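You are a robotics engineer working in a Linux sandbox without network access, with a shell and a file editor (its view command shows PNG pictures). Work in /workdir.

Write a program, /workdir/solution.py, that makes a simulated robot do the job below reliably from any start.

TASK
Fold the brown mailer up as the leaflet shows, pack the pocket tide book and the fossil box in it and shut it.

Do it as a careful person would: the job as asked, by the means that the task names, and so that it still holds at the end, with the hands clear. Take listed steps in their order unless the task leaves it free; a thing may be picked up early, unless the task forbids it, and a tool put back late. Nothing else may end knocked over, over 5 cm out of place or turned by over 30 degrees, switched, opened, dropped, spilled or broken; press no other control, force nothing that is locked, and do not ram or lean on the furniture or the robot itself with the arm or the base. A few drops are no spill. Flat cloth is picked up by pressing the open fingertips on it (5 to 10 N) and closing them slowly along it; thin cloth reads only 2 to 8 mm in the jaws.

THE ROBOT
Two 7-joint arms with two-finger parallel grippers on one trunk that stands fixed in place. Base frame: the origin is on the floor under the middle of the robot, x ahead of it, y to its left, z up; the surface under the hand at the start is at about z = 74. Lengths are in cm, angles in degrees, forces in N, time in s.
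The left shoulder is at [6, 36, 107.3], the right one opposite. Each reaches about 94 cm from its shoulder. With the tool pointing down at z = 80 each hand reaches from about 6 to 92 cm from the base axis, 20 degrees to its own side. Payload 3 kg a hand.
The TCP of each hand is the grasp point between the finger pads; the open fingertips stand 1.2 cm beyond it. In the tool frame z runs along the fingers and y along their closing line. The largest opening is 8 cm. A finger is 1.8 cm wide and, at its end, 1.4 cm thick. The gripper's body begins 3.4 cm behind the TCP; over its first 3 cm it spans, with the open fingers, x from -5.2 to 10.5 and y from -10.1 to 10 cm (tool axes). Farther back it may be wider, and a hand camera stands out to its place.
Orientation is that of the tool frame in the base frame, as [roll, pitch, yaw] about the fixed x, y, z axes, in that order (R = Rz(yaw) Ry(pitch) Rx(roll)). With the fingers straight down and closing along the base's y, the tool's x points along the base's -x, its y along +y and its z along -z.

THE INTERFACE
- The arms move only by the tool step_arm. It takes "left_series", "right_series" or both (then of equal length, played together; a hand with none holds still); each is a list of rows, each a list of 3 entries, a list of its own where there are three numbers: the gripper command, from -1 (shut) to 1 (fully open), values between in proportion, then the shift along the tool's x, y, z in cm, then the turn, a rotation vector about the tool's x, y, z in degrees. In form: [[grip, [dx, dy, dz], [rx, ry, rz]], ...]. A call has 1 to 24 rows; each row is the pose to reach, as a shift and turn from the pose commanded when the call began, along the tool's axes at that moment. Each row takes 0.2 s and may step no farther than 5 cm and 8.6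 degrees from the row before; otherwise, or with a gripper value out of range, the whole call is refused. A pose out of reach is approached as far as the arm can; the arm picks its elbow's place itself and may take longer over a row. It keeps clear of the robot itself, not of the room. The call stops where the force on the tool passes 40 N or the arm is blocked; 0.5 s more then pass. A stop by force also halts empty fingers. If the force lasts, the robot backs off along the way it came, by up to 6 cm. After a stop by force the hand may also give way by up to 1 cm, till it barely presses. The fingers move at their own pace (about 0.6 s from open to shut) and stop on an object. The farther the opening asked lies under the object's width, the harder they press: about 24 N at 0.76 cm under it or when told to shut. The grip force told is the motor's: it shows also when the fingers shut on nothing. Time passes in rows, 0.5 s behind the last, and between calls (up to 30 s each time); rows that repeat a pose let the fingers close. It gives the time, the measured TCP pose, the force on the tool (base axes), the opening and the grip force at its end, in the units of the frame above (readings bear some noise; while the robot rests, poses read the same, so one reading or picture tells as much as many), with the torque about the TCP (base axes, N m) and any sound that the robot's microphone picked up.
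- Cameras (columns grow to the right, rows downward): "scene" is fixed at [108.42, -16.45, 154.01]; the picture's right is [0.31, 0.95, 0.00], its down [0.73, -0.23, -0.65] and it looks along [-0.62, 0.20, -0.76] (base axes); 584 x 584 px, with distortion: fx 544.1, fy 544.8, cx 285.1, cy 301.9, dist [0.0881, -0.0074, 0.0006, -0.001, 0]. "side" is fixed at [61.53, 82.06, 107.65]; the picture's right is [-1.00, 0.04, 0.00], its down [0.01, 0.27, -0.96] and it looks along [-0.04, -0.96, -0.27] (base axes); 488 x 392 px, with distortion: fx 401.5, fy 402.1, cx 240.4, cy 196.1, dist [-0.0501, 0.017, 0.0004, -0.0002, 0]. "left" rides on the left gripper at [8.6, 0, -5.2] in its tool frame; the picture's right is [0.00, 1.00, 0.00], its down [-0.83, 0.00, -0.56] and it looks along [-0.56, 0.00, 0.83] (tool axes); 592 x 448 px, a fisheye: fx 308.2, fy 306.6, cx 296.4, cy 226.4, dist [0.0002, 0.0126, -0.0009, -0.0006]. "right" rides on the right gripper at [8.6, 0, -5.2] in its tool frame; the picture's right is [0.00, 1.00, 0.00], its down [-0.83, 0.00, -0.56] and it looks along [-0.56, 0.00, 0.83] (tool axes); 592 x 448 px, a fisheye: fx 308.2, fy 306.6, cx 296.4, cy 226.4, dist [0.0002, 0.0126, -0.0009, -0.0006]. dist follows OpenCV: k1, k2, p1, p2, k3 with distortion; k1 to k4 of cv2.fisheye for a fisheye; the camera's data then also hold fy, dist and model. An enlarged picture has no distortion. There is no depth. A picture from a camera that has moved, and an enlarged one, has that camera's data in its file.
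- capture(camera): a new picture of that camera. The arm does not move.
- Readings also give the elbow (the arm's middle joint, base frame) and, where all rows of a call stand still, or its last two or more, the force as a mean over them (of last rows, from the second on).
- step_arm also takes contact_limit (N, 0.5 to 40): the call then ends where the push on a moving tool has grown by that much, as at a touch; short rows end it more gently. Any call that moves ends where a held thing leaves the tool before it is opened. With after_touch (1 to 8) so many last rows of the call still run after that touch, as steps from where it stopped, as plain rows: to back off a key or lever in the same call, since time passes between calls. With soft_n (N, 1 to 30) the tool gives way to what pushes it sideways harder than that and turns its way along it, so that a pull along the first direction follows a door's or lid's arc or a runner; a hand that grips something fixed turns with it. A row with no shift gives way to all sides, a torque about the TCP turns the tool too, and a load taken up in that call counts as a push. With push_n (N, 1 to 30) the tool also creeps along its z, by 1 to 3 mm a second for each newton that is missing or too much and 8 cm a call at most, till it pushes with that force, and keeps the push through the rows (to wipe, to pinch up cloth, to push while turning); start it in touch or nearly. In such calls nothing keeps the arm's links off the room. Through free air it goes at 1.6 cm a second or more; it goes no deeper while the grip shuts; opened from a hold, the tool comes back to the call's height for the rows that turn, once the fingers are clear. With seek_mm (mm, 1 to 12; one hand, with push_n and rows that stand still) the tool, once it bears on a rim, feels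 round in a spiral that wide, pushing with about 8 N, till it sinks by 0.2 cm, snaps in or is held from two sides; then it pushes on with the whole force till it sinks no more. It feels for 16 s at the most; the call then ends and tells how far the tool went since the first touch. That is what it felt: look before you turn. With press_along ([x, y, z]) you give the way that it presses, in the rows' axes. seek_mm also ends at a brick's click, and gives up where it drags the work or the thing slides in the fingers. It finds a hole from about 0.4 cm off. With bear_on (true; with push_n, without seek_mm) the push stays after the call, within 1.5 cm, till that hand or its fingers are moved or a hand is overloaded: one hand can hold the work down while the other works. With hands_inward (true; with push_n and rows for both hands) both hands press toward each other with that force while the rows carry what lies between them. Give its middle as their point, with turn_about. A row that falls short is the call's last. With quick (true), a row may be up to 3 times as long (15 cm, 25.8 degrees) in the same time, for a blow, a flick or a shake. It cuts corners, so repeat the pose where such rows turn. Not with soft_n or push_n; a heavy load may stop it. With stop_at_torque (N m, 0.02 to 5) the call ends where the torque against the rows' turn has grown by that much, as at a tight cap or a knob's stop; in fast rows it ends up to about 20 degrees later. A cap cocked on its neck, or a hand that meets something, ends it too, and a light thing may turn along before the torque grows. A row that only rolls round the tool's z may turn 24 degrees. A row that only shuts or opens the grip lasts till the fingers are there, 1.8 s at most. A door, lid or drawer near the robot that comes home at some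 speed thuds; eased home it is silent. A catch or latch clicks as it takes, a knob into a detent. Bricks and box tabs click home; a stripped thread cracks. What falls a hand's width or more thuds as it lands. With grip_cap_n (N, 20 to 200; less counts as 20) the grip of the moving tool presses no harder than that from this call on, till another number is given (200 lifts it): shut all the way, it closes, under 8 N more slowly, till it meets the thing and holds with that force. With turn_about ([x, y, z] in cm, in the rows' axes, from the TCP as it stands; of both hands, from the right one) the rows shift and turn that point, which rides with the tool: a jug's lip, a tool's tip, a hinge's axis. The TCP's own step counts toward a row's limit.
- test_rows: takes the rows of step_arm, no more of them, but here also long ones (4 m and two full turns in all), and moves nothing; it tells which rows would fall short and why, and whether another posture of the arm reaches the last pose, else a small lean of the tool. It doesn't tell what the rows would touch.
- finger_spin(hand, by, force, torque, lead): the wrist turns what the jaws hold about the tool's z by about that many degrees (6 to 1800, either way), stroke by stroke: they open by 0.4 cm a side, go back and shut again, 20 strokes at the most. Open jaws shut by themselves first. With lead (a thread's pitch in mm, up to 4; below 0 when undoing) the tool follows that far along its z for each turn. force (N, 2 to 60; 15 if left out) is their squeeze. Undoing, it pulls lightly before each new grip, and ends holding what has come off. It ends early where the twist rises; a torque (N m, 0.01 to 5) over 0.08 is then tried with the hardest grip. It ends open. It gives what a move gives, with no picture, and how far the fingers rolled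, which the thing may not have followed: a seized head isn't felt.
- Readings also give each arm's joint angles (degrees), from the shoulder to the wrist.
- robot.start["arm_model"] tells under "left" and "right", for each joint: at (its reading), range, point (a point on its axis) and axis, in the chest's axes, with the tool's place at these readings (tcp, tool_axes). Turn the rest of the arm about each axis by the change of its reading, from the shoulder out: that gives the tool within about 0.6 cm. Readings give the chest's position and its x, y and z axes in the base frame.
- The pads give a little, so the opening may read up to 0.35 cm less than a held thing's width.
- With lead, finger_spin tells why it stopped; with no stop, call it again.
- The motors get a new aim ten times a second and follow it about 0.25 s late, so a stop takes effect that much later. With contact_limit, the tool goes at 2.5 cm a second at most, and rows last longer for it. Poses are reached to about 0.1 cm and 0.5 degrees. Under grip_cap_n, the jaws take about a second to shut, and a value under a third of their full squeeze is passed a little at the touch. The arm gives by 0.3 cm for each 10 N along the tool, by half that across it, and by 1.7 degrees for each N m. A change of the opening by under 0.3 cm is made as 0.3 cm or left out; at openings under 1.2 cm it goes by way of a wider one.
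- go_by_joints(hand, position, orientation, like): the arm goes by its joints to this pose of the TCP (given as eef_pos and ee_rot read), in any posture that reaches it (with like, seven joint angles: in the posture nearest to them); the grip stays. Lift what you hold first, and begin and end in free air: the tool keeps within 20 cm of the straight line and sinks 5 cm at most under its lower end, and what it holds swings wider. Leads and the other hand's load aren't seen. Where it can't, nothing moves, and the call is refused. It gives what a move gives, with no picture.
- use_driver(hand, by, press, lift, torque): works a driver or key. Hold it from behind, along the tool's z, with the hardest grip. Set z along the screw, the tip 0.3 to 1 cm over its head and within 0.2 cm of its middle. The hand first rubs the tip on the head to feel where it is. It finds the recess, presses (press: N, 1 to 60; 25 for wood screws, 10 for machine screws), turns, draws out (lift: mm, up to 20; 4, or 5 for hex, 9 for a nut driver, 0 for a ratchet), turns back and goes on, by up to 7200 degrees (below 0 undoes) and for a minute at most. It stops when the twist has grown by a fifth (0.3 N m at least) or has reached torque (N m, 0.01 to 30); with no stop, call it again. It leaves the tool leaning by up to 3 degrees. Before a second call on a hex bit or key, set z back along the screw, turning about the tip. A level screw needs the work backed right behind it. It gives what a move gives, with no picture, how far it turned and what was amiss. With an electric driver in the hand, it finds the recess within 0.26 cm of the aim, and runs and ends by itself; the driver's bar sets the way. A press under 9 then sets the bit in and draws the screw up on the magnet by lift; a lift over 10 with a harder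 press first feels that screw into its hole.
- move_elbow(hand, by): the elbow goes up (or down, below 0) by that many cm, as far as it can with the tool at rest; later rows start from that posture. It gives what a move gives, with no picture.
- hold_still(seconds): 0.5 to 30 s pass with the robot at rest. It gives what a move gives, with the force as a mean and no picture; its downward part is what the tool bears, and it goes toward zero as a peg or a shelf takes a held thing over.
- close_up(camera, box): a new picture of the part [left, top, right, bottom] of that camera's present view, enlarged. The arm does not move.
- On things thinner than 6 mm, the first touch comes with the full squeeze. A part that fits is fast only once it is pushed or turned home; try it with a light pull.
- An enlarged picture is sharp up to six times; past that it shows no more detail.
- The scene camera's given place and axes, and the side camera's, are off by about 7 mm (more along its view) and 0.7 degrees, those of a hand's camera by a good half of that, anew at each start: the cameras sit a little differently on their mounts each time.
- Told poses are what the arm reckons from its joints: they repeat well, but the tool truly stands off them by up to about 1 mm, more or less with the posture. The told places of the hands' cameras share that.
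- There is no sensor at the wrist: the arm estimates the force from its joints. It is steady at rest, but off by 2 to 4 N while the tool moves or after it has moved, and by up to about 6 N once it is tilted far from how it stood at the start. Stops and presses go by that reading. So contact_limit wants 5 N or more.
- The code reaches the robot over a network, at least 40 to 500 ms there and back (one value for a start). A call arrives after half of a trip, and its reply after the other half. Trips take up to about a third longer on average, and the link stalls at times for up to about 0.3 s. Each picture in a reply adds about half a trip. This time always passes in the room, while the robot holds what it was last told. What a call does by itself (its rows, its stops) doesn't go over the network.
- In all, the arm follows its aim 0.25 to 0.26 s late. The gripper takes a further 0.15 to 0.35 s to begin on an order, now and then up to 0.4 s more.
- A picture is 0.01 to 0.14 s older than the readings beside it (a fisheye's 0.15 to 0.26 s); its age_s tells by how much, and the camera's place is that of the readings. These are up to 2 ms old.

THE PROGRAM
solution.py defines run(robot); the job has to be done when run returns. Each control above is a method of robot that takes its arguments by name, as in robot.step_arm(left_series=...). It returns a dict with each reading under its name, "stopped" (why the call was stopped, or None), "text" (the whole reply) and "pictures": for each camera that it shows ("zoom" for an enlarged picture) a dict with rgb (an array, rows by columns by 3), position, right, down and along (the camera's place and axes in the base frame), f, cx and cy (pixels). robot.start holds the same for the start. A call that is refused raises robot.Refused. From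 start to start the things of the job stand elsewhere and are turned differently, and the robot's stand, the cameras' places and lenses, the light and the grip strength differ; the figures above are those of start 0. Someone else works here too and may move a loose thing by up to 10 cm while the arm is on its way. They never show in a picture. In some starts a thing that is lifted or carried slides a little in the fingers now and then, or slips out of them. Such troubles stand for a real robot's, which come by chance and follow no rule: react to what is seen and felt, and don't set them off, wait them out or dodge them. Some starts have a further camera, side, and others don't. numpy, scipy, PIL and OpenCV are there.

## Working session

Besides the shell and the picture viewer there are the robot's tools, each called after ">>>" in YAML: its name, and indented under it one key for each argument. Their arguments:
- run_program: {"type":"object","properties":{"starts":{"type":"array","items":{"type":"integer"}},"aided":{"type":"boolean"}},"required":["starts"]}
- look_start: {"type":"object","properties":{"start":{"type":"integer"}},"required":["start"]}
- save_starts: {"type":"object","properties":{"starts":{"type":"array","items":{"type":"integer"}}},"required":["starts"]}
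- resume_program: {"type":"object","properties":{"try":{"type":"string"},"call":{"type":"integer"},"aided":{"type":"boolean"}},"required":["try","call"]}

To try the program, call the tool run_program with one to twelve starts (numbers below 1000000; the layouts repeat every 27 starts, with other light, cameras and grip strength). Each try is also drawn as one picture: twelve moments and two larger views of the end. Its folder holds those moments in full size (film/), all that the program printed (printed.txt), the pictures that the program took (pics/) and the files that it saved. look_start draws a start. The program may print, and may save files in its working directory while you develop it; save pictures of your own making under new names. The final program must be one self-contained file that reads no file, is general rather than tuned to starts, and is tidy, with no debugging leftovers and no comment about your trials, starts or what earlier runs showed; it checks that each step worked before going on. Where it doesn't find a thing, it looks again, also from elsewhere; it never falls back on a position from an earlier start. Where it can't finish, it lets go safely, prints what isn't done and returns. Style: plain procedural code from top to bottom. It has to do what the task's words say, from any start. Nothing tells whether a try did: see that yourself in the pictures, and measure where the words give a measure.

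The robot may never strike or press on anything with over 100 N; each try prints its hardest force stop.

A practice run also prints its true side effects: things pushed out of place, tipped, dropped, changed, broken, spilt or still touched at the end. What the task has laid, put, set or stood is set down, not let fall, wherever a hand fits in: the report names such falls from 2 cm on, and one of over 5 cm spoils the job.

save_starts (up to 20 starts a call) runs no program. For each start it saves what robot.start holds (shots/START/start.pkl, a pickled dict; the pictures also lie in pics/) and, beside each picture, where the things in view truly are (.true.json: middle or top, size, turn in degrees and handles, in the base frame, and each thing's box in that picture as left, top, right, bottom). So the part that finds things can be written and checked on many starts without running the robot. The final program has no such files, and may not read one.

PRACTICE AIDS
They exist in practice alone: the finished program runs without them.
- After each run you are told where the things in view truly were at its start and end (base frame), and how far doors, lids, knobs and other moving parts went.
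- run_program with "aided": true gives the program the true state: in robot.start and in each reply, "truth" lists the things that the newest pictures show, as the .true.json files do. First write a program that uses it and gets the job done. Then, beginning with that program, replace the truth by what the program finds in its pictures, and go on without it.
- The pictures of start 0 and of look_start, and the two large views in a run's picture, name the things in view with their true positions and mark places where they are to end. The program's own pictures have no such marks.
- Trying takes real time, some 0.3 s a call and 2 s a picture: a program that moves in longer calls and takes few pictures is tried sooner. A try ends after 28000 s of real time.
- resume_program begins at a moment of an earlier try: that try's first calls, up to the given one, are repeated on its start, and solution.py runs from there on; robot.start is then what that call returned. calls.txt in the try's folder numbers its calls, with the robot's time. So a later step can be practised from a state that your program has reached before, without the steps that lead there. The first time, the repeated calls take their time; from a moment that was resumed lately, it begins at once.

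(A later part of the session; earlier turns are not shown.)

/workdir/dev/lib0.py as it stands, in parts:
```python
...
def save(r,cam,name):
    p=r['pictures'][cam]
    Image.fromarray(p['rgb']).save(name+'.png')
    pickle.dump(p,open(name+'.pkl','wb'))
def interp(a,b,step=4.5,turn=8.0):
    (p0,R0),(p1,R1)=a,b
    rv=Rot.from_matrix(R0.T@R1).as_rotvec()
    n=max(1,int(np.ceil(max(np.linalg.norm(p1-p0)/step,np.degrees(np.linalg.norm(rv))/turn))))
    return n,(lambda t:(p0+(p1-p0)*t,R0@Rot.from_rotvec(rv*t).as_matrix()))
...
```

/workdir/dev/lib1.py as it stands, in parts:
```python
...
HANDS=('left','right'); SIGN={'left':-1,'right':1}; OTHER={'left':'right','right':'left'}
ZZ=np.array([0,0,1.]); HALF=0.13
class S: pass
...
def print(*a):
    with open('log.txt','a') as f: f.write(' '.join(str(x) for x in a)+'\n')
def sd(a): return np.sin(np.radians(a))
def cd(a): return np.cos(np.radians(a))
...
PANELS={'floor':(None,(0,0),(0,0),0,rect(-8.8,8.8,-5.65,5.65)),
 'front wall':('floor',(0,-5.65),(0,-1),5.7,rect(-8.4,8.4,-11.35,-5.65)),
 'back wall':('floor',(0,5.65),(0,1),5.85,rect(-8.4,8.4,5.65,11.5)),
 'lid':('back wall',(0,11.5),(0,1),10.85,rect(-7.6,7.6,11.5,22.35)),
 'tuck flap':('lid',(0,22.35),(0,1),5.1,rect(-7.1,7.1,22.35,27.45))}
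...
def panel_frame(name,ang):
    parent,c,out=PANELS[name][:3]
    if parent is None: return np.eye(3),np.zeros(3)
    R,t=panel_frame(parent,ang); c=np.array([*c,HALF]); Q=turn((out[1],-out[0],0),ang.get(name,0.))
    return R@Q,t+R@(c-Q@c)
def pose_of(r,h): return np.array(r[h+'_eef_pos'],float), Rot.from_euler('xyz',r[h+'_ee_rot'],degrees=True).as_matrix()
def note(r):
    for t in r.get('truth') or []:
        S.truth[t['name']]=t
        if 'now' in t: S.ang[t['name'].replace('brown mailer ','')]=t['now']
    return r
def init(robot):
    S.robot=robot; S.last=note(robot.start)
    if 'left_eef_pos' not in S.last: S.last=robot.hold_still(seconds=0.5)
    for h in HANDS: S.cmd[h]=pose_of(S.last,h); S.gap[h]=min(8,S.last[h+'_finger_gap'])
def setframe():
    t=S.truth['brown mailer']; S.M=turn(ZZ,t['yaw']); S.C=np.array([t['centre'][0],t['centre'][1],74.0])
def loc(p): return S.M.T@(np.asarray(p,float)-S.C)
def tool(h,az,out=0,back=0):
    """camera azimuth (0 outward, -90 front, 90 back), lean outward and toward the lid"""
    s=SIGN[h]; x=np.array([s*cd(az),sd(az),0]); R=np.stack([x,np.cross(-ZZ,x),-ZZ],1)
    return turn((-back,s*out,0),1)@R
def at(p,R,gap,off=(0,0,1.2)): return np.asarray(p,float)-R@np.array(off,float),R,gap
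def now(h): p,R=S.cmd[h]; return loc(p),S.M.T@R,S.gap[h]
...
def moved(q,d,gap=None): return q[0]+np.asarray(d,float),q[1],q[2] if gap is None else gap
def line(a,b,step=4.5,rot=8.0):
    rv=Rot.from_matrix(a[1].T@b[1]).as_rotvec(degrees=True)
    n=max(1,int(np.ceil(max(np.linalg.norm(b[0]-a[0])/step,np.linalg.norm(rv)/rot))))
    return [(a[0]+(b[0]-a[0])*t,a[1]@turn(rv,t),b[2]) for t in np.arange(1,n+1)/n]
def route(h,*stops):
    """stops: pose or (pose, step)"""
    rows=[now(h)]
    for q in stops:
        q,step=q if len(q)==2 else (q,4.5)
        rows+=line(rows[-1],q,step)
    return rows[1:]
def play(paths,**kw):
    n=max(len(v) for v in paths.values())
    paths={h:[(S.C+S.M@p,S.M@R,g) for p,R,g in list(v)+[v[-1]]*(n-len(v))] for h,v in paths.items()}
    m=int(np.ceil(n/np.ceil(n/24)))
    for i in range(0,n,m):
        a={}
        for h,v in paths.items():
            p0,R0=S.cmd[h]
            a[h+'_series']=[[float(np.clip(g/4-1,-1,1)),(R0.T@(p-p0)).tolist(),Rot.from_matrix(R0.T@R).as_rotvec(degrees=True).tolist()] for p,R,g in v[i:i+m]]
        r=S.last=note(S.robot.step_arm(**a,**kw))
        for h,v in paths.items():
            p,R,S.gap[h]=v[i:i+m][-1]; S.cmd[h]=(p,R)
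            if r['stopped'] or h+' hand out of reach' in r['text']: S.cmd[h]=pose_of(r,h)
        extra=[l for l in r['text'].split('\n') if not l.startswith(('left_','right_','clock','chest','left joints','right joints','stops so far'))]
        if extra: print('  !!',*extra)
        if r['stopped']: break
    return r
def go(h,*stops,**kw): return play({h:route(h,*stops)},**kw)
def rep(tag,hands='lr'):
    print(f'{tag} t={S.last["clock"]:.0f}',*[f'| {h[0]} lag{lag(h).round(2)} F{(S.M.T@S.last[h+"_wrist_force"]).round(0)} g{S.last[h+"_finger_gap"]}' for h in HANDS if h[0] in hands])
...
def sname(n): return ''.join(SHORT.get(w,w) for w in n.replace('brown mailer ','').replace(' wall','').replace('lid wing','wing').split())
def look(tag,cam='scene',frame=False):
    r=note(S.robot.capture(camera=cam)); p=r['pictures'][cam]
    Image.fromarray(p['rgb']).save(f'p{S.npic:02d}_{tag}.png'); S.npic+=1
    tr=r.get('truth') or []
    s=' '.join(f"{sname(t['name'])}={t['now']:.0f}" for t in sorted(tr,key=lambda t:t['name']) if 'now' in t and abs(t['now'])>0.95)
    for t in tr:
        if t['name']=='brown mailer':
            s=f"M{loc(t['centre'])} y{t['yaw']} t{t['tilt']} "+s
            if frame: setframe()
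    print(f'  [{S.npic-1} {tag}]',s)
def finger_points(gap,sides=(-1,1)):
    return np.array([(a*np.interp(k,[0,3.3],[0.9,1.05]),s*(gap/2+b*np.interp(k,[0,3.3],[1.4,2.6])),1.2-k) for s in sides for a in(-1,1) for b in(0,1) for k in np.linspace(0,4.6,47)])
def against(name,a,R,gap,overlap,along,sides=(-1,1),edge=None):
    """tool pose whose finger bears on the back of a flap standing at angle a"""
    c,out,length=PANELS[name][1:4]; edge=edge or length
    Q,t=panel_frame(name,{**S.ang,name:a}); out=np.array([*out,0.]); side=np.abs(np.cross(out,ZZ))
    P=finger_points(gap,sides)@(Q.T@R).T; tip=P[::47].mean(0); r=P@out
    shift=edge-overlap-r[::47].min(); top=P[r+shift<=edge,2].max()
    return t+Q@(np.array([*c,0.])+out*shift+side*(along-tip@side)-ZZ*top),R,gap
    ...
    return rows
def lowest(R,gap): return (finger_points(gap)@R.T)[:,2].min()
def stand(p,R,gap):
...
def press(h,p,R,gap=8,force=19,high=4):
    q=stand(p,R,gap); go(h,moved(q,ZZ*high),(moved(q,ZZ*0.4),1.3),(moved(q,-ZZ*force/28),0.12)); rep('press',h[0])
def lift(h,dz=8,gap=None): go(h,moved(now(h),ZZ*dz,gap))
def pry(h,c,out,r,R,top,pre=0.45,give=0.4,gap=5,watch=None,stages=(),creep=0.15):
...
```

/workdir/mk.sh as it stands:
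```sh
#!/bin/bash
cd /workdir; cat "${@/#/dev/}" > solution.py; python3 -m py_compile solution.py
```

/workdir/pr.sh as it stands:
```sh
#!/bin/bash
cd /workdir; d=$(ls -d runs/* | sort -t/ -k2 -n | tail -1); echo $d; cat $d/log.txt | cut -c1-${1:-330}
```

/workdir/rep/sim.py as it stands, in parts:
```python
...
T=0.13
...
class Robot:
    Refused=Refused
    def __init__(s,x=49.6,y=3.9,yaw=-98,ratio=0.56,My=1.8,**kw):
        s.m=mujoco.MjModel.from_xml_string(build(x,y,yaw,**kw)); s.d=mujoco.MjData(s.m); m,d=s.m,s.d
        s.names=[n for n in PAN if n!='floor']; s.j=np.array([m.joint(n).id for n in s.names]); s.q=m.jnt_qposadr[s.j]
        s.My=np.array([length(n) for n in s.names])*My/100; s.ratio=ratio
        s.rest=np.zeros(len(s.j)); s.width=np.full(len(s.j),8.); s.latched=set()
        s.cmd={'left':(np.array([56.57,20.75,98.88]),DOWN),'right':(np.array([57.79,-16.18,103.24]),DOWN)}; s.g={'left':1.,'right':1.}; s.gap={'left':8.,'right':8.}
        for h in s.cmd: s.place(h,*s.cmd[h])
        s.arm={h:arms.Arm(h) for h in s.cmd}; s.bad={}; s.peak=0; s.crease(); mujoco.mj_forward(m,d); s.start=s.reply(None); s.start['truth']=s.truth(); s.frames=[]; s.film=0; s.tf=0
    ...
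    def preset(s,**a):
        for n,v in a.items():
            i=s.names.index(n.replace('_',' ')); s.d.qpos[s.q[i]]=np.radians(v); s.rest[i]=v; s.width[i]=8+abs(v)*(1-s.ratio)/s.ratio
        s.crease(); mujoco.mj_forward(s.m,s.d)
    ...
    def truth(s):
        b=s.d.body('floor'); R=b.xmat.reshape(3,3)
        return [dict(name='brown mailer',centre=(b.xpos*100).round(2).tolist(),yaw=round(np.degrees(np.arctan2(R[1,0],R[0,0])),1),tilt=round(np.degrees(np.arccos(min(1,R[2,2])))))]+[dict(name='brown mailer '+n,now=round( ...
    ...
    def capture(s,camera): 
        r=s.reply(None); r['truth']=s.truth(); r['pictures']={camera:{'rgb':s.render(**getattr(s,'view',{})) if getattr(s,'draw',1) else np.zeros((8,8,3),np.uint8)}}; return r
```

```bash
cd /workdir; sed -i 's/ratio=0.56/ratio=0.61/; s/np.full(len(s.j),8.)/np.full(len(s.j),12.)/; s/s.width\[i\]=8+abs/s.width[i]=12+abs/' rep/sim.py
python3 - <<'E'
s=open('dev/lib1.py').read()
a=s.index('def against'); b=s.index('def lowest')
s=s[:a]+'''def against(panel,ang,point,normal,R,gap,overlap,sides):
    """tool pose whose finger lies on the back of a panel and reaches `overlap` past its edge at `point`"""
    Q,t=panel_frame(panel,ang); n=np.array([*normal,0.]); side=np.cross(ZZ,n)
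    P=finger_points(gap,sides)@(Q.T@R).T; tips=P[::47]; r=P@n
    shift=-overlap-(tips@n).min(); top=P[r+shift<=0,2].max()
    return t+Q@(np.array([*point,0.])+n*shift-side*(tips.mean(0)@side)-ZZ*top),R,gap
def sweep(h,hinge,keys,a0,a1,normal,panel=None,sides=(-1,1),ang=None,step=5):
    """keys: rows of angle, u, v, overlap, gap, az, out, back"""
    K=np.array(keys,float); rows=[]
    for a in np.linspace(a0,a1,int(np.ceil(abs(a1-a0)/step))+1):
        u,v,o,g,*e=[np.interp(a,K[:,0],k) for k in K[:,1:].T]
        q=against(panel or hinge,{**(ang or {}),hinge:a},(u,v),normal,tool(h,*e),g,o,sides)
        rows+=line(rows[-1],q) if rows else [q]
    return rows
def finger(h,az,toward):
    """which finger of a hand at this azimuth stands toward the given direction"""
    return (int(np.sign(tool(h,az)[:2,1]@toward)),)
'''+s[b:]
open('dev/lib2.py','w').write(s)
E
cat > dev/sB.py <<'E'
def seq(h,sw,*s,cam='scene'):
    for a,b in zip(s,s[1:]):
        r=play({h:sw(a,b)+sw(b,b)}); rep(f'a{b}'); look(f'a{b}',cam)
        if r['stopped']: return
FRONT=[(20,-5,-11.35,1.5,0,-90,0,-20),(60,-5,-11.35,1.6,0,-90,0,-20),(100,-5,-11.35,1.4,0,-90,0,-20),(170,-5,-11.35,1.2,0,-90,0,-20)]
def front_wall():
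    h='left'; o='right'; w=lambda: look('w',h)
    go(h,at((-8,-11,10),tool(h,0,0,-2.5),8))
    press(o,(4.5,6.9,0.26),tool(o,-90,0,20),force=24)
    pry(h,(-3,5.65),(0,-1),17,tool(h,0,0,-2.5),46,pre=0.35,give=0.35,gap=8,watch=w); w()
    if S.ang['back wall']<4: return
    look('f',h,frame=True); b=S.ang['back wall']
    S.C=S.C-S.M@np.array([0,5.65*(1-cd(b)),0])
    sw=lambda a,b: sweep(h,'front wall',FRONT,a,b,(0,-1))
    D=17*cd(b)-11.3-17*sd(b)*sd(20)/cd(20)-0.1; a0=np.degrees(np.arccos(D*cd(20)/5.7))-20
    q=sw(a0,a0)[0]; print('a0',a0,'low',q[0][2]+lowest(*q[1:]))
    go(h,moved(now(h),(0,-3,0)),moved(q,(0,-4,6)),(moved(q,(0,-2.5,0)),1.5),(q,0.6)); w()
    lift(o,3); press(o,(5.5,1.6,0.26),tool(o,-90,0,20),force=24,high=3); w()
    seq(h,sw,a0,60,100,125,145,100,60)
    go(h,moved(now(h),(0,-2,0)),moved(now(h),(-6,-3,8))); look('B',frame=True)
E
cat > dev/t.py <<'E'
def run(robot):
    init(robot); setframe(); front_wall()
E
./mk.sh lib2.py sB.py t.py; python3 rep/go.py yaw=-90 "view=dict(az=200,el=20,half=24,centre=(0,0,8))"
```

```text
press t=8 | r lag[ 0.   -0.    0.85] F[ 0. -0. 24.] g8.0
desk z=0.03 t=10 | l lag[-0.    0.01  0.15] F[0. 0. 4.] g7.99
  !! HIT arms 1.4
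edge [ -3.03 -11.32   0.06] t=13 | l lag[-0.03 -0.26  0.02] F[-1. -8.  0.] g8.0 | r lag[0.   0.01 0.85] F[ 0.  0. 24.] g8.0
  !! HIT arms -0.3
pried bear=0.38 t=17 | l lag[-0.05 -0.31  0.23] F[-1. -9.  6.] g8.0 | r lag[0.03 0.2  0.86] F[ 1.  5. 24.] g8.0
  [0 w] M[-0.04  1.87  4.02] y-91.0 t43 b=43 f=6
  !! HIT arms -0.2
  [1 w] M[-0.06  0.32  1.81] y-90.9 t17 b=17
  [2 f] M[-0.06  0.32  1.81] y-90.9 t17 b=17
a0 40.04141748197289 low 1.342209961337709
  !! HIT reach left 1.5
  [3 w] M[0.01 0.22 1.9 ] y-90.8 t18 b=18
press t=28 | r lag[0.02 0.02 0.85] F[ 0.  1. 24.] g8.0
  [4 w] M[0.03 0.51 0.13] y-93.5 t0 b=18 f=30
  !! HIT reach left 1.2
a60 t=30 | l lag[ 0.   -0.25 -0.  ] F[ 0. -7. -0.] g-0.01 | r lag[0.02 0.03 0.85] F[ 0.  1. 24.] g8.0
  [5 a60] M[0.02 0.52 0.13] y-93.6 t0 b=18 f=51
  !! HIT right_cam~left_body 10.1
a100 t=32 | l lag[-0.06 -0.56 -0.11] F[ -2. -16.  -3.] g-0.01 | r lag[-0.02  0.25  0.86] F[-1.  7. 24.] g8.0
  [6 a100] M[-0.02  0.87  0.13] y-94.8 t0 b=18 f=81
  !! HIT arms 0.3, right_cam~left_body 51.2
a125 t=34 | l lag[ 0.04 -1.8   0.87] F[  1. -51.  24.] g-0.01 | r lag[-0.02  1.04  0.88] F[-1. 29. 25.] g7.97
  [7 a125] M[-0.07  2.04  0.13] y-97.5 t0 b=18 f=89
  !! force HIT arms -0.3, right_cam~left_body 53.6
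a145 t=35 | l lag[0. 0. 0.] F[  1. -53.  27.] g-0.01 | r lag[-0.03  1.09  0.88] F[-1. 31. 25.] g7.97
  [8 a145] M[-0.07  2.08  0.13] y-97.6 t0 b=18 f=90
  !! HIT arms 1.4, right_cam~left_body 52.7
  [9 B] M[-0.07  1.48  0.13] y-96.7 t0 b=18 f=47

sim 36s real 9s peak 61N
```

View /workdir/tmp/m.png

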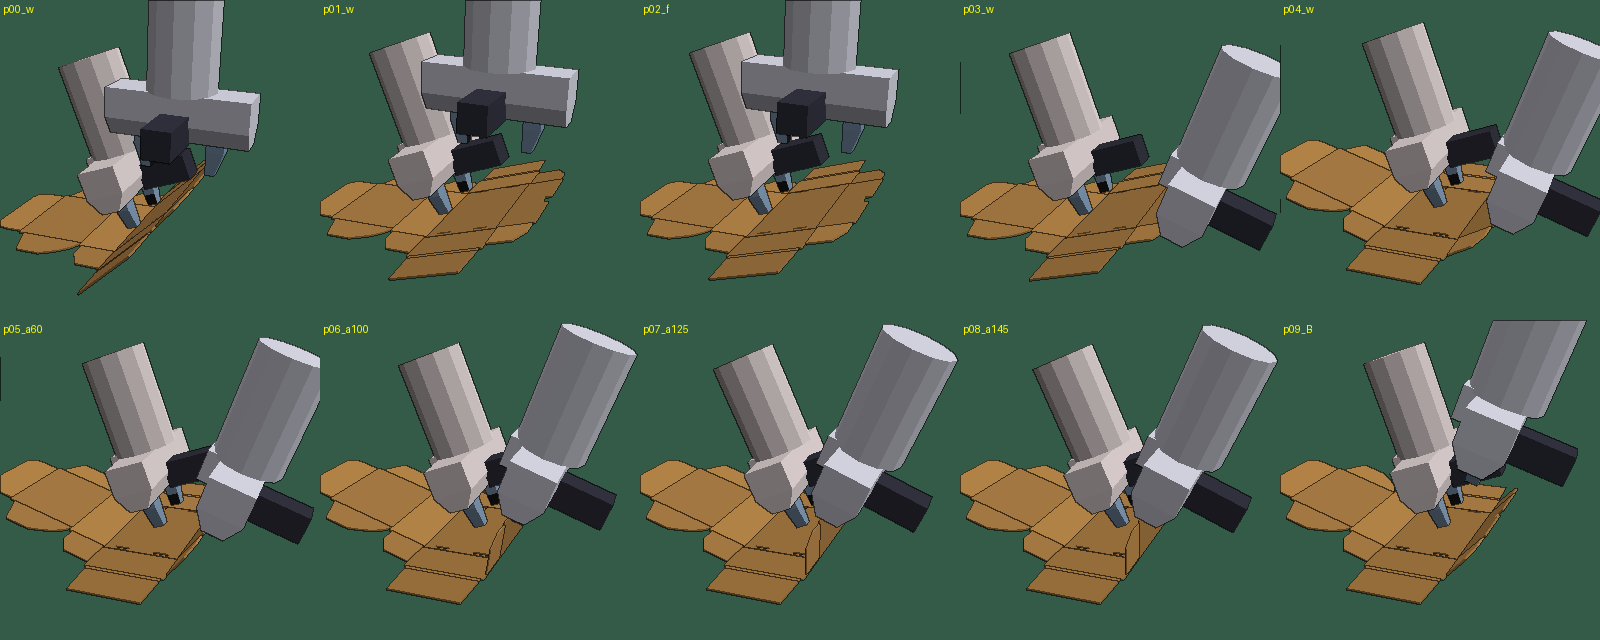

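```bash
cd /workdir; cat > dev/sB.py <<'E'
def seq(h,sw,*s,cam='scene'):
    for a,b in zip(s,s[1:]):
        r=play({h:sw(a,b)+sw(b,b)}); rep(f'a{b}'); look(f'a{b}',cam)
        if r['stopped']: return
def park(h,v=0,z=16): return at((SIGN[h]*22,v,z),tool(h,0,15),8)
def clear(*hands,up=6):
    play({h:route(h,(moved(now(h),ZZ*up),2),park(h)) for h in hands})
def see(tag):
    look(tag,'scene',frame=True); t=S.ang['back wall']
    if S.truth['brown mailer']['tilt']>1: S.C=S.C-S.M@np.array([0,5.65*(1-cd(S.truth['brown mailer']['tilt'])),0])
FRONT=[(15,-4,-11.35,0.9,8,0,0,-28),(25,-4,-11.35,1.0,8,0,0,-28),(60,-4,-11.35,1.4,6,0,0,-20),(100,-4,-11.35,1.4,4,0,0,-10)]
def raise_front():
    h='left'; o='right'; w=lambda: look('w',h)
    go(h,at((-8,-11,10),tool(h,0,0,-2.5),8))
    press(o,(4,11.5,0.26),tool(o,0,24),force=22)
    pry(h,(-3,5.65),(0,-1),17,tool(h,0,0,-2.5),43,pre=0.35,give=0.35,gap=8); w()
    if S.ang['back wall']<4: return
    look('f',h,frame=True); b=S.ang['back wall']
    S.C=S.C-S.M@np.array([0,5.65*(1-cd(b)),0])
    sw=lambda a,b: sweep(h,'front wall',FRONT,a,b,(0,-1),sides=finger(h,0,(0,-1)))
    D=17*cd(b)-11.3-17*sd(b)*sd(28)/cd(28)-0.1; a0=np.clip(np.degrees(np.arccos(D*cd(28)/5.7))-28,20,35)
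    q=sw(a0,a0)[0]; print('a0',a0,'low',q[0][2]+lowest(*q[1:]))
    go(h,moved(q,(0,-2.5,5)),(moved(q,(0,-2.5,0)),1.5),(q,0.6)); w()
    lift(o,3); press(o,(4.5,5.8,0.26),tool(o,0,24),force=22,high=3); w()
    seq(h,sw,a0,98,40,cam=h)
    go(h,moved(now(h),(0,-1,0)))
    clear(h,o); see('B1')
BACK=[(5,-7.1,24,1.6,8,-70,40,0),(45,-7.1,24,2.0,8,-50,40,0),(100,-7.1,24,2.2,8,-20,40,0)]
def raise_back():
    h='left'; o='right'; a0=S.ang['back wall']
    press(o,(8.5,-3,0.26),tool(o,-90),force=22,high=8)
    sw=lambda a,b: sweep(h,'back wall',BACK,a,b,(-1,0),panel='tuck flap',sides=finger(h,-45,(-1,0)))
    q=sw(a0-1,a0-1)[0]; print('low',q[0][2]+lowest(*q[1:]))
    go(h,moved(q,(-3,0,7)),(moved(q,(-3,0,0)),1.5),(q,0.6)); look('u')
    seq(h,sw,a0-1,45,95,45)
    go(h,moved(now(h),(-4,0,0))); clear(h,o); see('C1')
OVERF=[(40,0,-11.35,1.6,3,-90,0,-15),(100,0,-11.35,1.6,3,-90,0,-10),(160,0,-11.35,1.3,3,-90,0,0)]
def hold_flap(o): press(o,(SIGN[o]*14,0,0.26),tool(o,0,24),force=26,high=8)
def over_front(top=145):
    h='left'; a0=S.ang['front wall']
    sw=lambda a,b: sweep(h,'front wall',OVERF,a,b,(0,-1))
    q=sw(a0,a0)[0]
    go(h,moved(q,(0,-2,8)),(moved(q,(0,-2,0)),1.5),(q,0.6))
    seq(h,sw,a0,100,top,70)
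    go(h,moved(now(h),(0,-1,0))); clear(h); see('B2')
OVERB=[(40,-2,27.45,2,3,90,10,0),(112,-2,27.45,2,3,90,10,10),(132,0,27.45,10,3,90,10,10),(160,0,27.45,10,3,90,10,0)]
def over_back(top=145):
    h='left'; a0=S.ang['back wall']
    sw=lambda a,b: sweep(h,'back wall',OVERB,a,b,(0,1),panel='tuck flap',step=4)
    q=sw(a0,a0)[0]
    go(h,moved(now(h),(0,0,14)),moved(q,(-14,2,6)),moved(q,(0,2,6)),(moved(q,(0,2,0)),1.5),(q,0.6))
    seq(h,sw,a0,110,top,70)
    go(h,moved(now(h),(0,1,0)),moved(now(h),(0,1,5)),moved(now(h),(-22,1,5))); clear(h,up=0); see('C2')
E
cat > dev/t.py <<'E'
def run(robot):
    init(robot); setframe(); raise_front(); raise_back(); hold_flap('right'); over_front(); over_back()
E
./mk.sh lib2.py sB.py t.py; python3 rep/go.py yaw=-90 "view=dict(az=200,el=20,half=28,centre=(0,3,10))" sz=266 "sel=[2,3,4,5,7,8,9,10,11,12,13,14,15,16,17,18,19]"
```

```text
press t=9 | r lag[-0.01  0.    0.78] F[-0.  0. 22.] g8.0
desk z=0.03 t=12 | l lag[-0.    0.01  0.15] F[0. 0. 4.] g7.99
edge [ -3.01 -11.34   0.06] t=14 | l lag[-0.01 -0.28  0.02] F[-0. -8.  0.] g8.0 | r lag[-0.01  0.01  0.78] F[-0.  0. 22.] g8.0
pried bear=0.41 t=18 | l lag[-0.05 -0.35  0.23] F[ -1. -10.   6.] g8.0 | r lag[0.03 0.19 0.78] F[ 1.  5. 22.] g8.0
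  [0 w] M[-0.04  0.25  1.68] y-90.4 t16 b=16
  [1 f] M[-0.04  0.25  1.68] y-90.4 t16 b=16
a0 35.0 low 1.5654900448179712
  [2 w] M[0.01 0.2  1.68] y-90.3 t16 b=16
press t=26 | r lag[ 0.04 -0.07  0.9 ] F[ 1. -2. 25.] g8.0
  [3 w] M[0.06 0.19 0.38] y-92.4 t3 b=3 f=25
a98 t=30 | l lag[-0.   -0.24 -0.07] F[-0. -7. -2.] g4.21 | r lag[0.03 0.01 0.81] F[ 1.  0. 23.] g8.0
  [4 a98] M[-0.03  0.35  0.21] y-93.3 t1 f=88
a40 t=33 | l lag[-0. -0. -0.] F[-0. -0. -0.] g7.14 | r lag[0.02 0.   0.78] F[ 0.  0. 22.] g8.0
  [5 a40] M[-0.04  0.35  0.13] y-93.3 t0 f=46
  [6 B1] M[-0.03  0.32  0.13] y-93.2 t0 b=16 f=46
press t=43 | r lag[ 0.  -0.   0.8] F[ 0. -0. 22.] g8.0
low 1.6897815741274584
  [7 u] M[0.   0.   0.13] y-93.2 t0 b=16 f=46
a45 t=49 | l lag[-0.08  0.03 -0.05] F[-2.  1. -1.] g8.0 | r lag[0.02 0.   0.8 ] F[ 1.  0. 22.] g8.0
  [8 a45] M[0.05 0.09 0.13] y-93.8 t0 b=38 f=46 lid=8 tuck=2
a95 t=52 | l lag[-0.01  0.06 -0.04] F[-0.  2. -1.] g8.0 | r lag[ 0.02 -0.01  0.8 ] F[ 1. -0. 22.] g8.0
  [9 a95] M[0.04 0.05 0.13] y-93.6 t0 b=89 f=46 lid=9 tuck=1
a45 t=55 | l lag[0. 0. 0.] F[ 0.  0. -0.] g8.0 | r lag[ 0.02 -0.01  0.8 ] F[ 0. -0. 22.] g8.0
  [10 a45] M[0.04 0.04 0.13] y-93.6 t0 b=45 f=46
  [11 C1] M[0.04 0.04 0.13] y-93.6 t0 b=45 f=46
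press t=64 | r lag[ 0.   -0.    0.93] F[-0.  0. 26.] g8.0
a100 t=72 | l lag[-0.06 -0.3  -0.06] F[-2. -9. -2.] g2.97 | r lag[-0.04  0.11  0.95] F[-1.  3. 26.] g7.99
  [12 a100] M[-0.1   0.64  0.86] y-95.8 t3 b=45 f=89 RfE=-10 Ro=1 Rtop=2
a145 t=74 | l lag[-0.13 -0.75  0.92] F[ -4. -21.  26.] g2.96 | r lag[0.06 0.21 0.92] F[ 2.  6. 26.] g8.0
  [13 a145] M[-0.22  2.05  0.13] y-100.7 t0 b=45 f=129 LfE=-9 RfE=-10
a70 t=78 | l lag[-0. -0.  0.] F[ 0. -0. -0.] g3.0 | r lag[0.06 0.15 0.92] F[ 2.  4. 26.] g8.0
  [14 a70] M[-0.22  2.06  0.13] y-100.7 t0 b=45 f=71
  [15 B2] M[-0.23  2.05  0.13] y-100.7 t0 b=45 f=71
  !! HIT right_block~right lid wing 1.0
a110 t=94 | l lag[-0.01  0.08  0.01] F[-0.  2.  0.] g3.0 | r lag[0.01 0.02 0.92] F[ 0.  1. 26.] g8.0
  [16 a110] M[-0.01 -0.06  0.13] y-100.6 t0 b=95 f=71 lid=19 RbE=-13 RW=-3 tuck=4
  !! HIT right_block~right lid wing 12.7
a145 t=97 | l lag[-0.01  0.03  0.08] F[-0.  1.  2.] g3.0 | r lag[0.02 0.   0.92] F[ 1.  0. 26.] g8.0
  [17 a145] M[-0.02 -0.07  0.13] y-100.6 t0 b=91 f=71 lid=79 RbE=-10 RW=-14
  !! HIT right_block~right lid wing 3.3
a70 t=101 | l lag[0.   0.01 0.  ] F[ 0.  0. -0.] g3.0 | r lag[0.04 0.01 0.93] F[ 1.  0. 26.] g7.99
  [18 a70] M[-0.02 -0.07  0.13] y-100.6 t0 b=84 f=71 lid=72 RbE=-4 RW=1
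  !! HIT right_block~right lid wing 2.9
  !! HIT right_block~right lid wing 2.8
  [19 C2] M[-0.02 -0.07  0.13] y-100.6 t0 b=84 f=71 lid=72 RbE=-4 RW=1

sim 107s real 22s peak 35N
```

View /workdir/tmp/m.png

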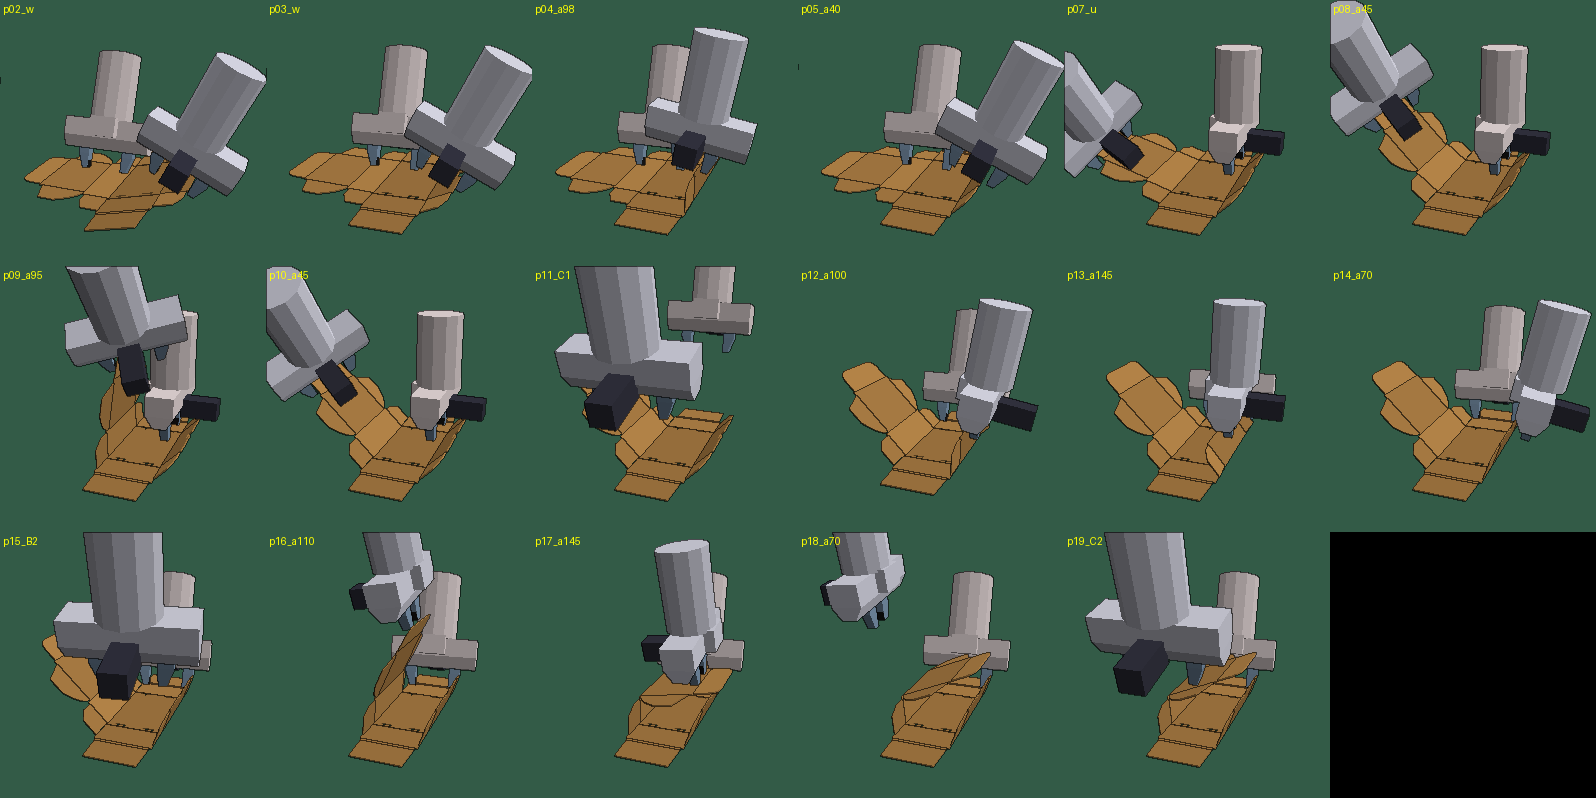

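```bash
cd /workdir; sed -i 's/SIGN\[o\]\*14,0,0.26/SIGN[o]*16.5,0,0.26/; s/seq(h,sw,a0,100,top,70)/seq(h,sw,a0,100,130,top,70)/; s/seq(h,sw,a0,110,top,70)/seq(h,sw,a0,110,132,top,70)/' dev/sB.py; ./mk.sh lib2.py sB.py t.py
```

```text
(no output)
```

>>> run_program:
  starts: [0]
  aided: true

```text
start 0: the program crashed; ended at 99 s after 44 calls; force stops 2, the hardest at 50 N; side effects: mailer right side is still touched; mailer right inner is still touched; picture: runs/030_start0/film.png
truly, at the start (base frame, cm): brown mailer middle [49.6, 3.9, 74.1], turned -98.0 degrees; pocket tide book middle [64.6, 28.4, 75.6], turned 113.0 degrees; brown mailer inside top [50.0, 3.8, 74.3], turned -98.0 degrees; fossil box middle [55.1, -28.9, 75.6], turned -147.0 degrees; brown mailer left inner wall middle [52.2, 22.0, 74.1], turned to 0.0 degrees (shut 90.0, open 0.0); brown mailer left wall top middle [51.7, 18.8, 74.1], turned to 0.0 degrees (shut 90.0, open 0.0); brown mailer left outer wall middle [51.3, 15.5, 74.1], turned to -0.0 degrees (shut 90.0, open 0.0); brown mailer left back ear middle [59.5, 13.5, 74.1], turned to 0.0 degrees (shut 90.0, open 0.0); loan board middle [64.6, 28.4, 74.4], turned 29.0 degrees; brown mailer left front ear middle [42.8, 15.9, 74.1], turned to -0.0 degrees (shut 90.0, open 0.0); brown mailer left lid wing middle [67.9, 11.1, 74.1], turned to 0.0 degrees (shut 90.0, open 0.0); brown mailer right back ear middle [56.4, -8.2, 74.1], turned to 0.0 degrees (shut 90.0, open 0.0); brown mailer back wall middle [58.1, 2.6, 74.1], turned to -0.0 degrees (shut 90.0, open 0.0); brown mailer right lid wing middle [65.1, -8.4, 74.1], turned to 0.0 degrees (shut 90.0, open 0.0); brown mailer right inner wall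 middle [46.9, -14.3, 74.1], turned to 0.0 degrees (shut 90.0, open 0.0); brown mailer right wall top middle [47.4, -11.1, 74.1], turned to 0.0 degrees (shut 90.0, open 0.0)
truly, at the end (base frame, cm): brown mailer middle [58.4, -3.5, 74.2], turned -136.0 degrees; pocket tide book middle [65.6, 28.6, 75.6], turned 120.0 degrees; brown mailer inside top [58.6, -3.8, 74.3], turned -136.0 degrees; fossil box middle [55.1, -28.9, 75.6], turned -147.0 degrees; brown mailer right wall top middle [47.6, -14.0, 74.1], turned to -0.1 degrees (shut 90.0, open 0.0); brown mailer right outer wall middle [49.9, -11.7, 74.2], turned to -0.0 degrees (shut 90.0, open 0.0); brown mailer right inner wall middle [45.3, -16.3, 74.1], turned to 0.1 degrees (shut 90.0, open 0.0); brown mailer right front ear middle [45.2, -5.7, 76.2], turned to 0.0 degrees (shut 90.0, open 0.0); brown mailer right back ear middle [56.4, -17.2, 74.7], turned to 0.2 degrees (shut 90.0, open 0.0); brown mailer front wall middle [53.0, 2.0, 76.3], turned to 46.9 degrees (shut 90.0, open 0.0); brown mailer left back ear middle [72.1, -1.8, 74.7], turned to 0.0 degrees (shut 90.0, open 0.0); brown mailer left lid wing middle [77.3, -8.6, 76.3], turned to 0.0 degrees (shut 90.0, open 0.0); brown mailer back wall middle [64.4, -9.6, 74.7], turned to 10.3 degrees (shut 90.0, open 0.0); mailer leaflet middle [94.2, 1.5, 87.3], turned -104.0 degrees; brown mailer left wall top middle [69.1, 7.1, 74.2], turned to -0.0 degrees (shut 90.0, open 0.0); brown mailer left inner wall middle [71.4, 9.4, 74.2], turned to -0.0 degrees (shut 90.0, open 0.0)
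truly, parts that move: brown mailer left inner wall turns from 90 (shut) to 0 (open) degrees: 0 at the start, 0 to 0 on the way, -0 at the end; brown mailer left wall top turns from 90 (shut) to 0 (open) degrees: 0 at the start, 0 to 0 on the way, -0 at the end; brown mailer left outer wall turns from 90 (shut) to 0 (open) degrees: -0 at the start, -0 to 1.4 on the way, 0 at the end; brown mailer left back ear turns from 90 (shut) to 0 (open) degrees: 0 at the start, 0 to 0 on the way, 0 at the end; brown mailer left front ear turns from 90 (shut) to 0 (open) degrees: -0 at the start, -0 to -0 on the way, -0 at the end; brown mailer left lid wing turns from 90 (shut) to 0 (open) degrees: 0 at the start, 0 to 0 on the way, 0 at the end; brown mailer right back ear turns from 90 (shut) to 0 (open) degrees: 0 at the start, 0 to 0.2 on the way, 0.2 at the end; brown mailer back wall turns from 90 (shut) to 0 (open) degrees: -0 at the start, -0 to 38.1 on the way, 10.3 at the end
Traceback (most recent call last):
  File "solution.py", line 196, in run
    init(robot); setframe(); raise_front(); raise_back(); hold_flap('right'); over_front(); over_back()
                                                                                            ~~~~~~~~~^^
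  File "solution.py", line 192, in over_back
    go(h,moved(now(h),(0,0,14)),moved(q,(-14,2,6)),moved(q,(0,2,6)),(moved(q,(0,2,0)),1.5),(q,0.6))
    ~~^^^^^^^^^^^^^^^^^^^^^^^^^^^^^^^^^^^^^^^^^^^^^^^^^^^^^^^^^^^^^^^^^^^^^^^^^^^^^^^^^^^^^^^^^^^^^
  File "solution.py", line 82, in go
    def go(h,*stops,**kw): return play({h:route(h,*stops)},**kw)
                                  ~~~~^^^^^^^^^^^^^^^^^^^^^^^^^^
  File "solution.py", line 74, in play
    r=S.last=note(S.robot.step_arm(**a,**kw))
                  ~~~~~~~~~~~~~~~~^^^^^^^^^^
Refused: row 1 steps farther than a row can; nothing moved
```

```bash
cd /workdir; ./pr.sh 200
```

```text
runs/030_start0
press t=9 | r lag[0.01 0.02 0.81] F[ 6. -4. 17.] g8.01
desk z=0.04 t=12 | l lag[0.02 0.01 0.17] F[ 1. -2.  3.] g8.01
edge [ -3.03 -11.35   0.04] t=15 | l lag[-0.03 -0.29 -0.02] F[-0. -9.  1.] g8.01 | r lag[-0.01  0.24  0.82] F[ 4. -1. 16.] g8.01
pried bear=0.33 t=19 | l lag[-0.01 -0.35  0.11] F[ -3. -11.   7.] g8.01 | r lag[0.06 0.51 0.8 ] F[ 1.  5. 14.] g7.94
  [0 w] M[-0.07  0.5   0.9 ] y-99.0 t8 b=8 Lo=1 Ro=2
  [1 f] M[-0.07  0.5   0.9 ] y-99.0 t8 b=8 Lo=1 Ro=2
a0 20.99625817477672 low 0.31470552106859007
  [2 w] M[-0.    0.05  1.  ] y-99.0 t9 b=9 Lo=1 Ro=2
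press t=31 | r lag[ 0.02 -0.01  0.89] F[ 7. -3. 24.] g8.01
  [3 w] M[ 0.02 -0.05  0.4 ] y-99.0 t3 b=3 f=16
a98 t=36 | l lag[-0.   -0.14 -0.01] F[-0. -5. -2.] g4.17 | r lag[-0.03  0.15  0.81] F[ 5. -1. 18.] g8.01
  [4 a98] M[-0.11  0.13  0.2 ] y-100.0 t0 f=94
a40 t=40 | l lag[ 0.04 -0.05  0.03] F[ 0. -2. -1.] g7.14 | r lag[-0.03  0.15  0.81] F[ 5. -1. 18.] g8.01
  [5 a40] M[-0.13  0.23  0.1 ] y-100.0 t0 f=48
  [6 B1] M[-0.02  0.15  0.7 ] y-100.0 t5 
press t=52 | r lag[-0.01  0.01  0.82] F[ 7. -5. 20.] g7.98
low -3.513344051779721
  !! stopped in row 16 (left hand): the force on the tool passed its limit at 48 N (the readings are from after the stop); the commanded pose is now the measured one
  [7 u] M[0.   0.02 0.1 ] y-100.0 t0 b=6 f=48
  !! stopped in row 2 (left hand): the force on the tool passed its limit at 50 N (the readings are from after the stop); the commanded pose is now the measured one
a45 t=58 | l lag[0. 0. 0.] F[ 4. -5.  9.] g7.8 | r lag[-0.    0.08  0.85] F[ 3. -1.  2.] g7.98
  [8 a45] M[0.   0.02 0.1 ] y-100.0 t0 b=6 f=48
  [9 C1] M[0.   0.02 0.2 ] y-100.0 t0 
press t=70 | r lag[-0.04  0.17  0.98] F[1. 1. 6.] g8.01
a100 t=78 | l lag[-0.27  0.03 -0.3 ] F[ 1. -4. -1.] g2.97 | r lag[-0.09  0.24  0.98] F[0. 2. 5.] g7.98
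  [10 a100] M[0.48 1.91 0.5 ] y-106.0 t0 b=6 f=79 Ri=2 Ro=-3 Rtop=1
a130 t=81 | l lag[-0.25  0.03 -0.31] F[-1. -4. -0.] g2.97 | r lag[-0.06  0.23  0.98] F[3. 1. 7.] g7.98
  [11 a130] M[2.36 5.6  0.3 ] y-120.0 t1 b=7 f=74
a145 t=84 | l lag[-0.24  0.01 -0.23] F[-0. -3.  1.] g2.97 | r lag[-0.01  0.23  0.97] F[ 2. -0.  4.] g7.98
  [12 a145] M[5.77 9.34 0.2 ] y-135.0 t0 b=11 f=47
a70 t=88 | l lag[-0.23  0.03 -0.3 ] F[ 0. -1. -2.] g2.97 | r lag[-0.02  0.22  0.97] F[ 2. -0.  3.] g7.98
  [13 a70] M[5.77 9.34 0.2 ] y-136.0 t0 b=11 f=47
  [14 B2] M[5.77 9.34 0.2 ] y-136.0 t0 b=11 f=47
  !! left hand out of reach, approached as far as the arm can: row 15 (row 15: the arm is stretched; short by 2.3 cm and 5.0 degrees)
```

```bash
cd /workdir; python3 - <<'E'
s=open('dev/lib2.py').read()
s=s.replace('''            if r['stopped'] or h+' hand out of reach' in r['text']: S.cmd[h]=pose_of(r,h)
''','''        for h in HANDS:
            if r['stopped'] or h+' hand out of reach' in r['text']: S.cmd[h]=pose_of(r,h)
''')
s=s.replace('''        q=against(panel or hinge,{**(ang or {}),hinge:a},(u,v),normal,tool(h,*e),g,o,sides)
''','''        for o in np.linspace(o,0,20):
            q=against(panel or hinge,{**(ang or {}),hinge:a},(u,v),normal,tool(h,*e),g,o,sides)
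            if q[0][2]+lowest(*q[1:])>0.2: break
''')
s=s.replace('''def play(paths,**kw):
''','''def play(paths,**kw):
    paths={h:[q for a,b in zip([now(h)]+list(v),v) for q in line(a,b,4.8,8.4)] for h,v in paths.items()}
''')
a=s.index('def look'); b=s.index('def finger_points')
s=s[:a]+'''def look(tag,*cams,frame=False):
    tr={}
    for cam in cams or ['scene']:
        r=note(S.robot.capture(camera=cam)); p=r['pictures'][cam]
        Image.fromarray(p['rgb']).save(f'p{S.npic:02d}_{tag}.png'); S.npic+=1
        tr.update({t['name']:t for t in r.get('truth') or []})
        if type(S.robot).__module__=='sim': break
    tr=list(tr.values())
    s=' '.join(f"{sname(t['name'])}={t['now']:.0f}" for t in sorted(tr,key=lambda t:t['name']) if 'now' in t and abs(t['now'])>1.5)
    for t in tr:
        if t['name']=='brown mailer':
            s=f"M{loc(t['centre'])} y{t['yaw']} t{t['tilt']} "+s
            if frame: setframe()
    if frame: s+=' unseen:'+','.join(sname(n) for n in PANELS if n!='floor' and 'brown mailer '+n not in [t['name'] for t in tr])
    print(f'  [{S.npic-1} {tag}]',s)
'''+s[b:]
open('dev/lib2.py','w').write(s)
s=open('dev/sB.py').read()
s=s.replace("look(tag,'scene',frame=True); t=S.ang['back wall']","look(tag,'scene','left','right',frame=True)")
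s=s.replace("(4,11.5,0.26)","(4,12,0.26)").replace("-2.5),43,","-2.5),48,")
s=s.replace("    h='left'; o='right'; a0=S.ang['back wall']\n    press(o,(8.5,-3,0.26),tool(o,-90),force=22,high=8)\n","    h='left'; o='right'\n    press(o,(8.5,-3,0.26),tool(o,-90),force=22,high=8); look('h','scene','left',frame=True); a0=S.ang['back wall']\n")
open('dev/sB.py','w').write(s)
E
./mk.sh lib2.py sB.py t.py; python3 rep/go.py yaw=-98 draw=0 | grep -v '^a\|^press'
```

```text
desk z=0.03 t=11 | l lag[-0.    0.01  0.15] F[-0.  0.  4.] g7.99
edge [ -3.01 -11.34   0.06] t=14 | l lag[-0.01 -0.28  0.02] F[-0. -8.  0.] g8.0 | r lag[-0.    0.01  0.78] F[-0.  0. 22.] g8.0
pried bear=0.41 t=18 | l lag[-0.04 -0.33  0.26] F[-1. -9.  7.] g8.0 | r lag[0.03 0.19 0.78] F[ 1.  5. 22.] g8.0
  [0 w] M[-0.04  0.32  1.97] y-98.4 t19 b=19
  [1 f] M[-0.04  0.32  1.97] y-98.4 t19 b=19 unseen:
  [2 w] M[0.01 0.29 1.97] y-98.3 t19 b=19
  [3 w] M[0.06 0.09 0.39] y-100.1 t3 b=3 f=26
  [4 a98] M[-0.04  0.27  0.25] y-101.0 t1 f=88
  [5 a40] M[-0.04  0.27  0.13] y-101.0 t0 f=46
  [6 B1] M[-0.03  0.23  0.13] y-101.0 t0 b=19 f=46 unseen:
  [7 h] M[0.   0.   0.13] y-101.0 t0 b=19 f=46 unseen:
low 2.692860329967899
  [8 u] M[0.   0.   0.13] y-101.0 t0 b=19 f=46
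  [9 a45] M[0.03 0.06 0.13] y-101.3 t0 b=39 f=46 lid=7 tuck=2
  [10 a95] M[0.03 0.05 0.13] y-101.3 t0 b=89 f=46 lid=9
  [11 a45] M[0.03 0.04 0.13] y-101.3 t0 b=45 f=46
  [12 C1] M[0.03 0.04 0.13] y-101.3 t0 b=45 f=46 unseen:
  [13 a100] M[-0.05  0.54  0.99] y-102.8 t3 b=45 f=91 Ri=2 Rtop=2
  [14 a130] M[0.03 1.77 0.91] y-106.4 t3 b=45 f=115
  [15 a145] M[0.27 2.74 0.13] y-109.4 t0 b=45 f=126 LfE=-7 RfE=-7
  [16 a70] M[0.28 2.78 0.13] y-109.6 t0 b=45 f=70
  [17 B2] M[0.29 2.75 0.13] y-109.6 t0 b=45 f=70 unseen:
  [18 a110] M[-0.   -0.11  0.13] y-109.3 t0 b=102 f=70 lid=9 tuck=3
  [19 a132] M[-0.01 -0.13  0.13] y-109.2 t0 b=116 f=70 lid=26
  [20 a145] M[-0.   -0.17  0.13] y-109.1 t0 b=118 f=70 LbE=-2 lid=44 RbE=-2
  [21 a70] M[-0.01 -0.19  0.13] y-109.0 t0 b=64 f=70 lid=20
  [22 C2] M[-0.01 -0.21  0.13] y-109.0 t0 b=64 f=70 lid=20 unseen:

sim 108s real 25s peak 27N
```

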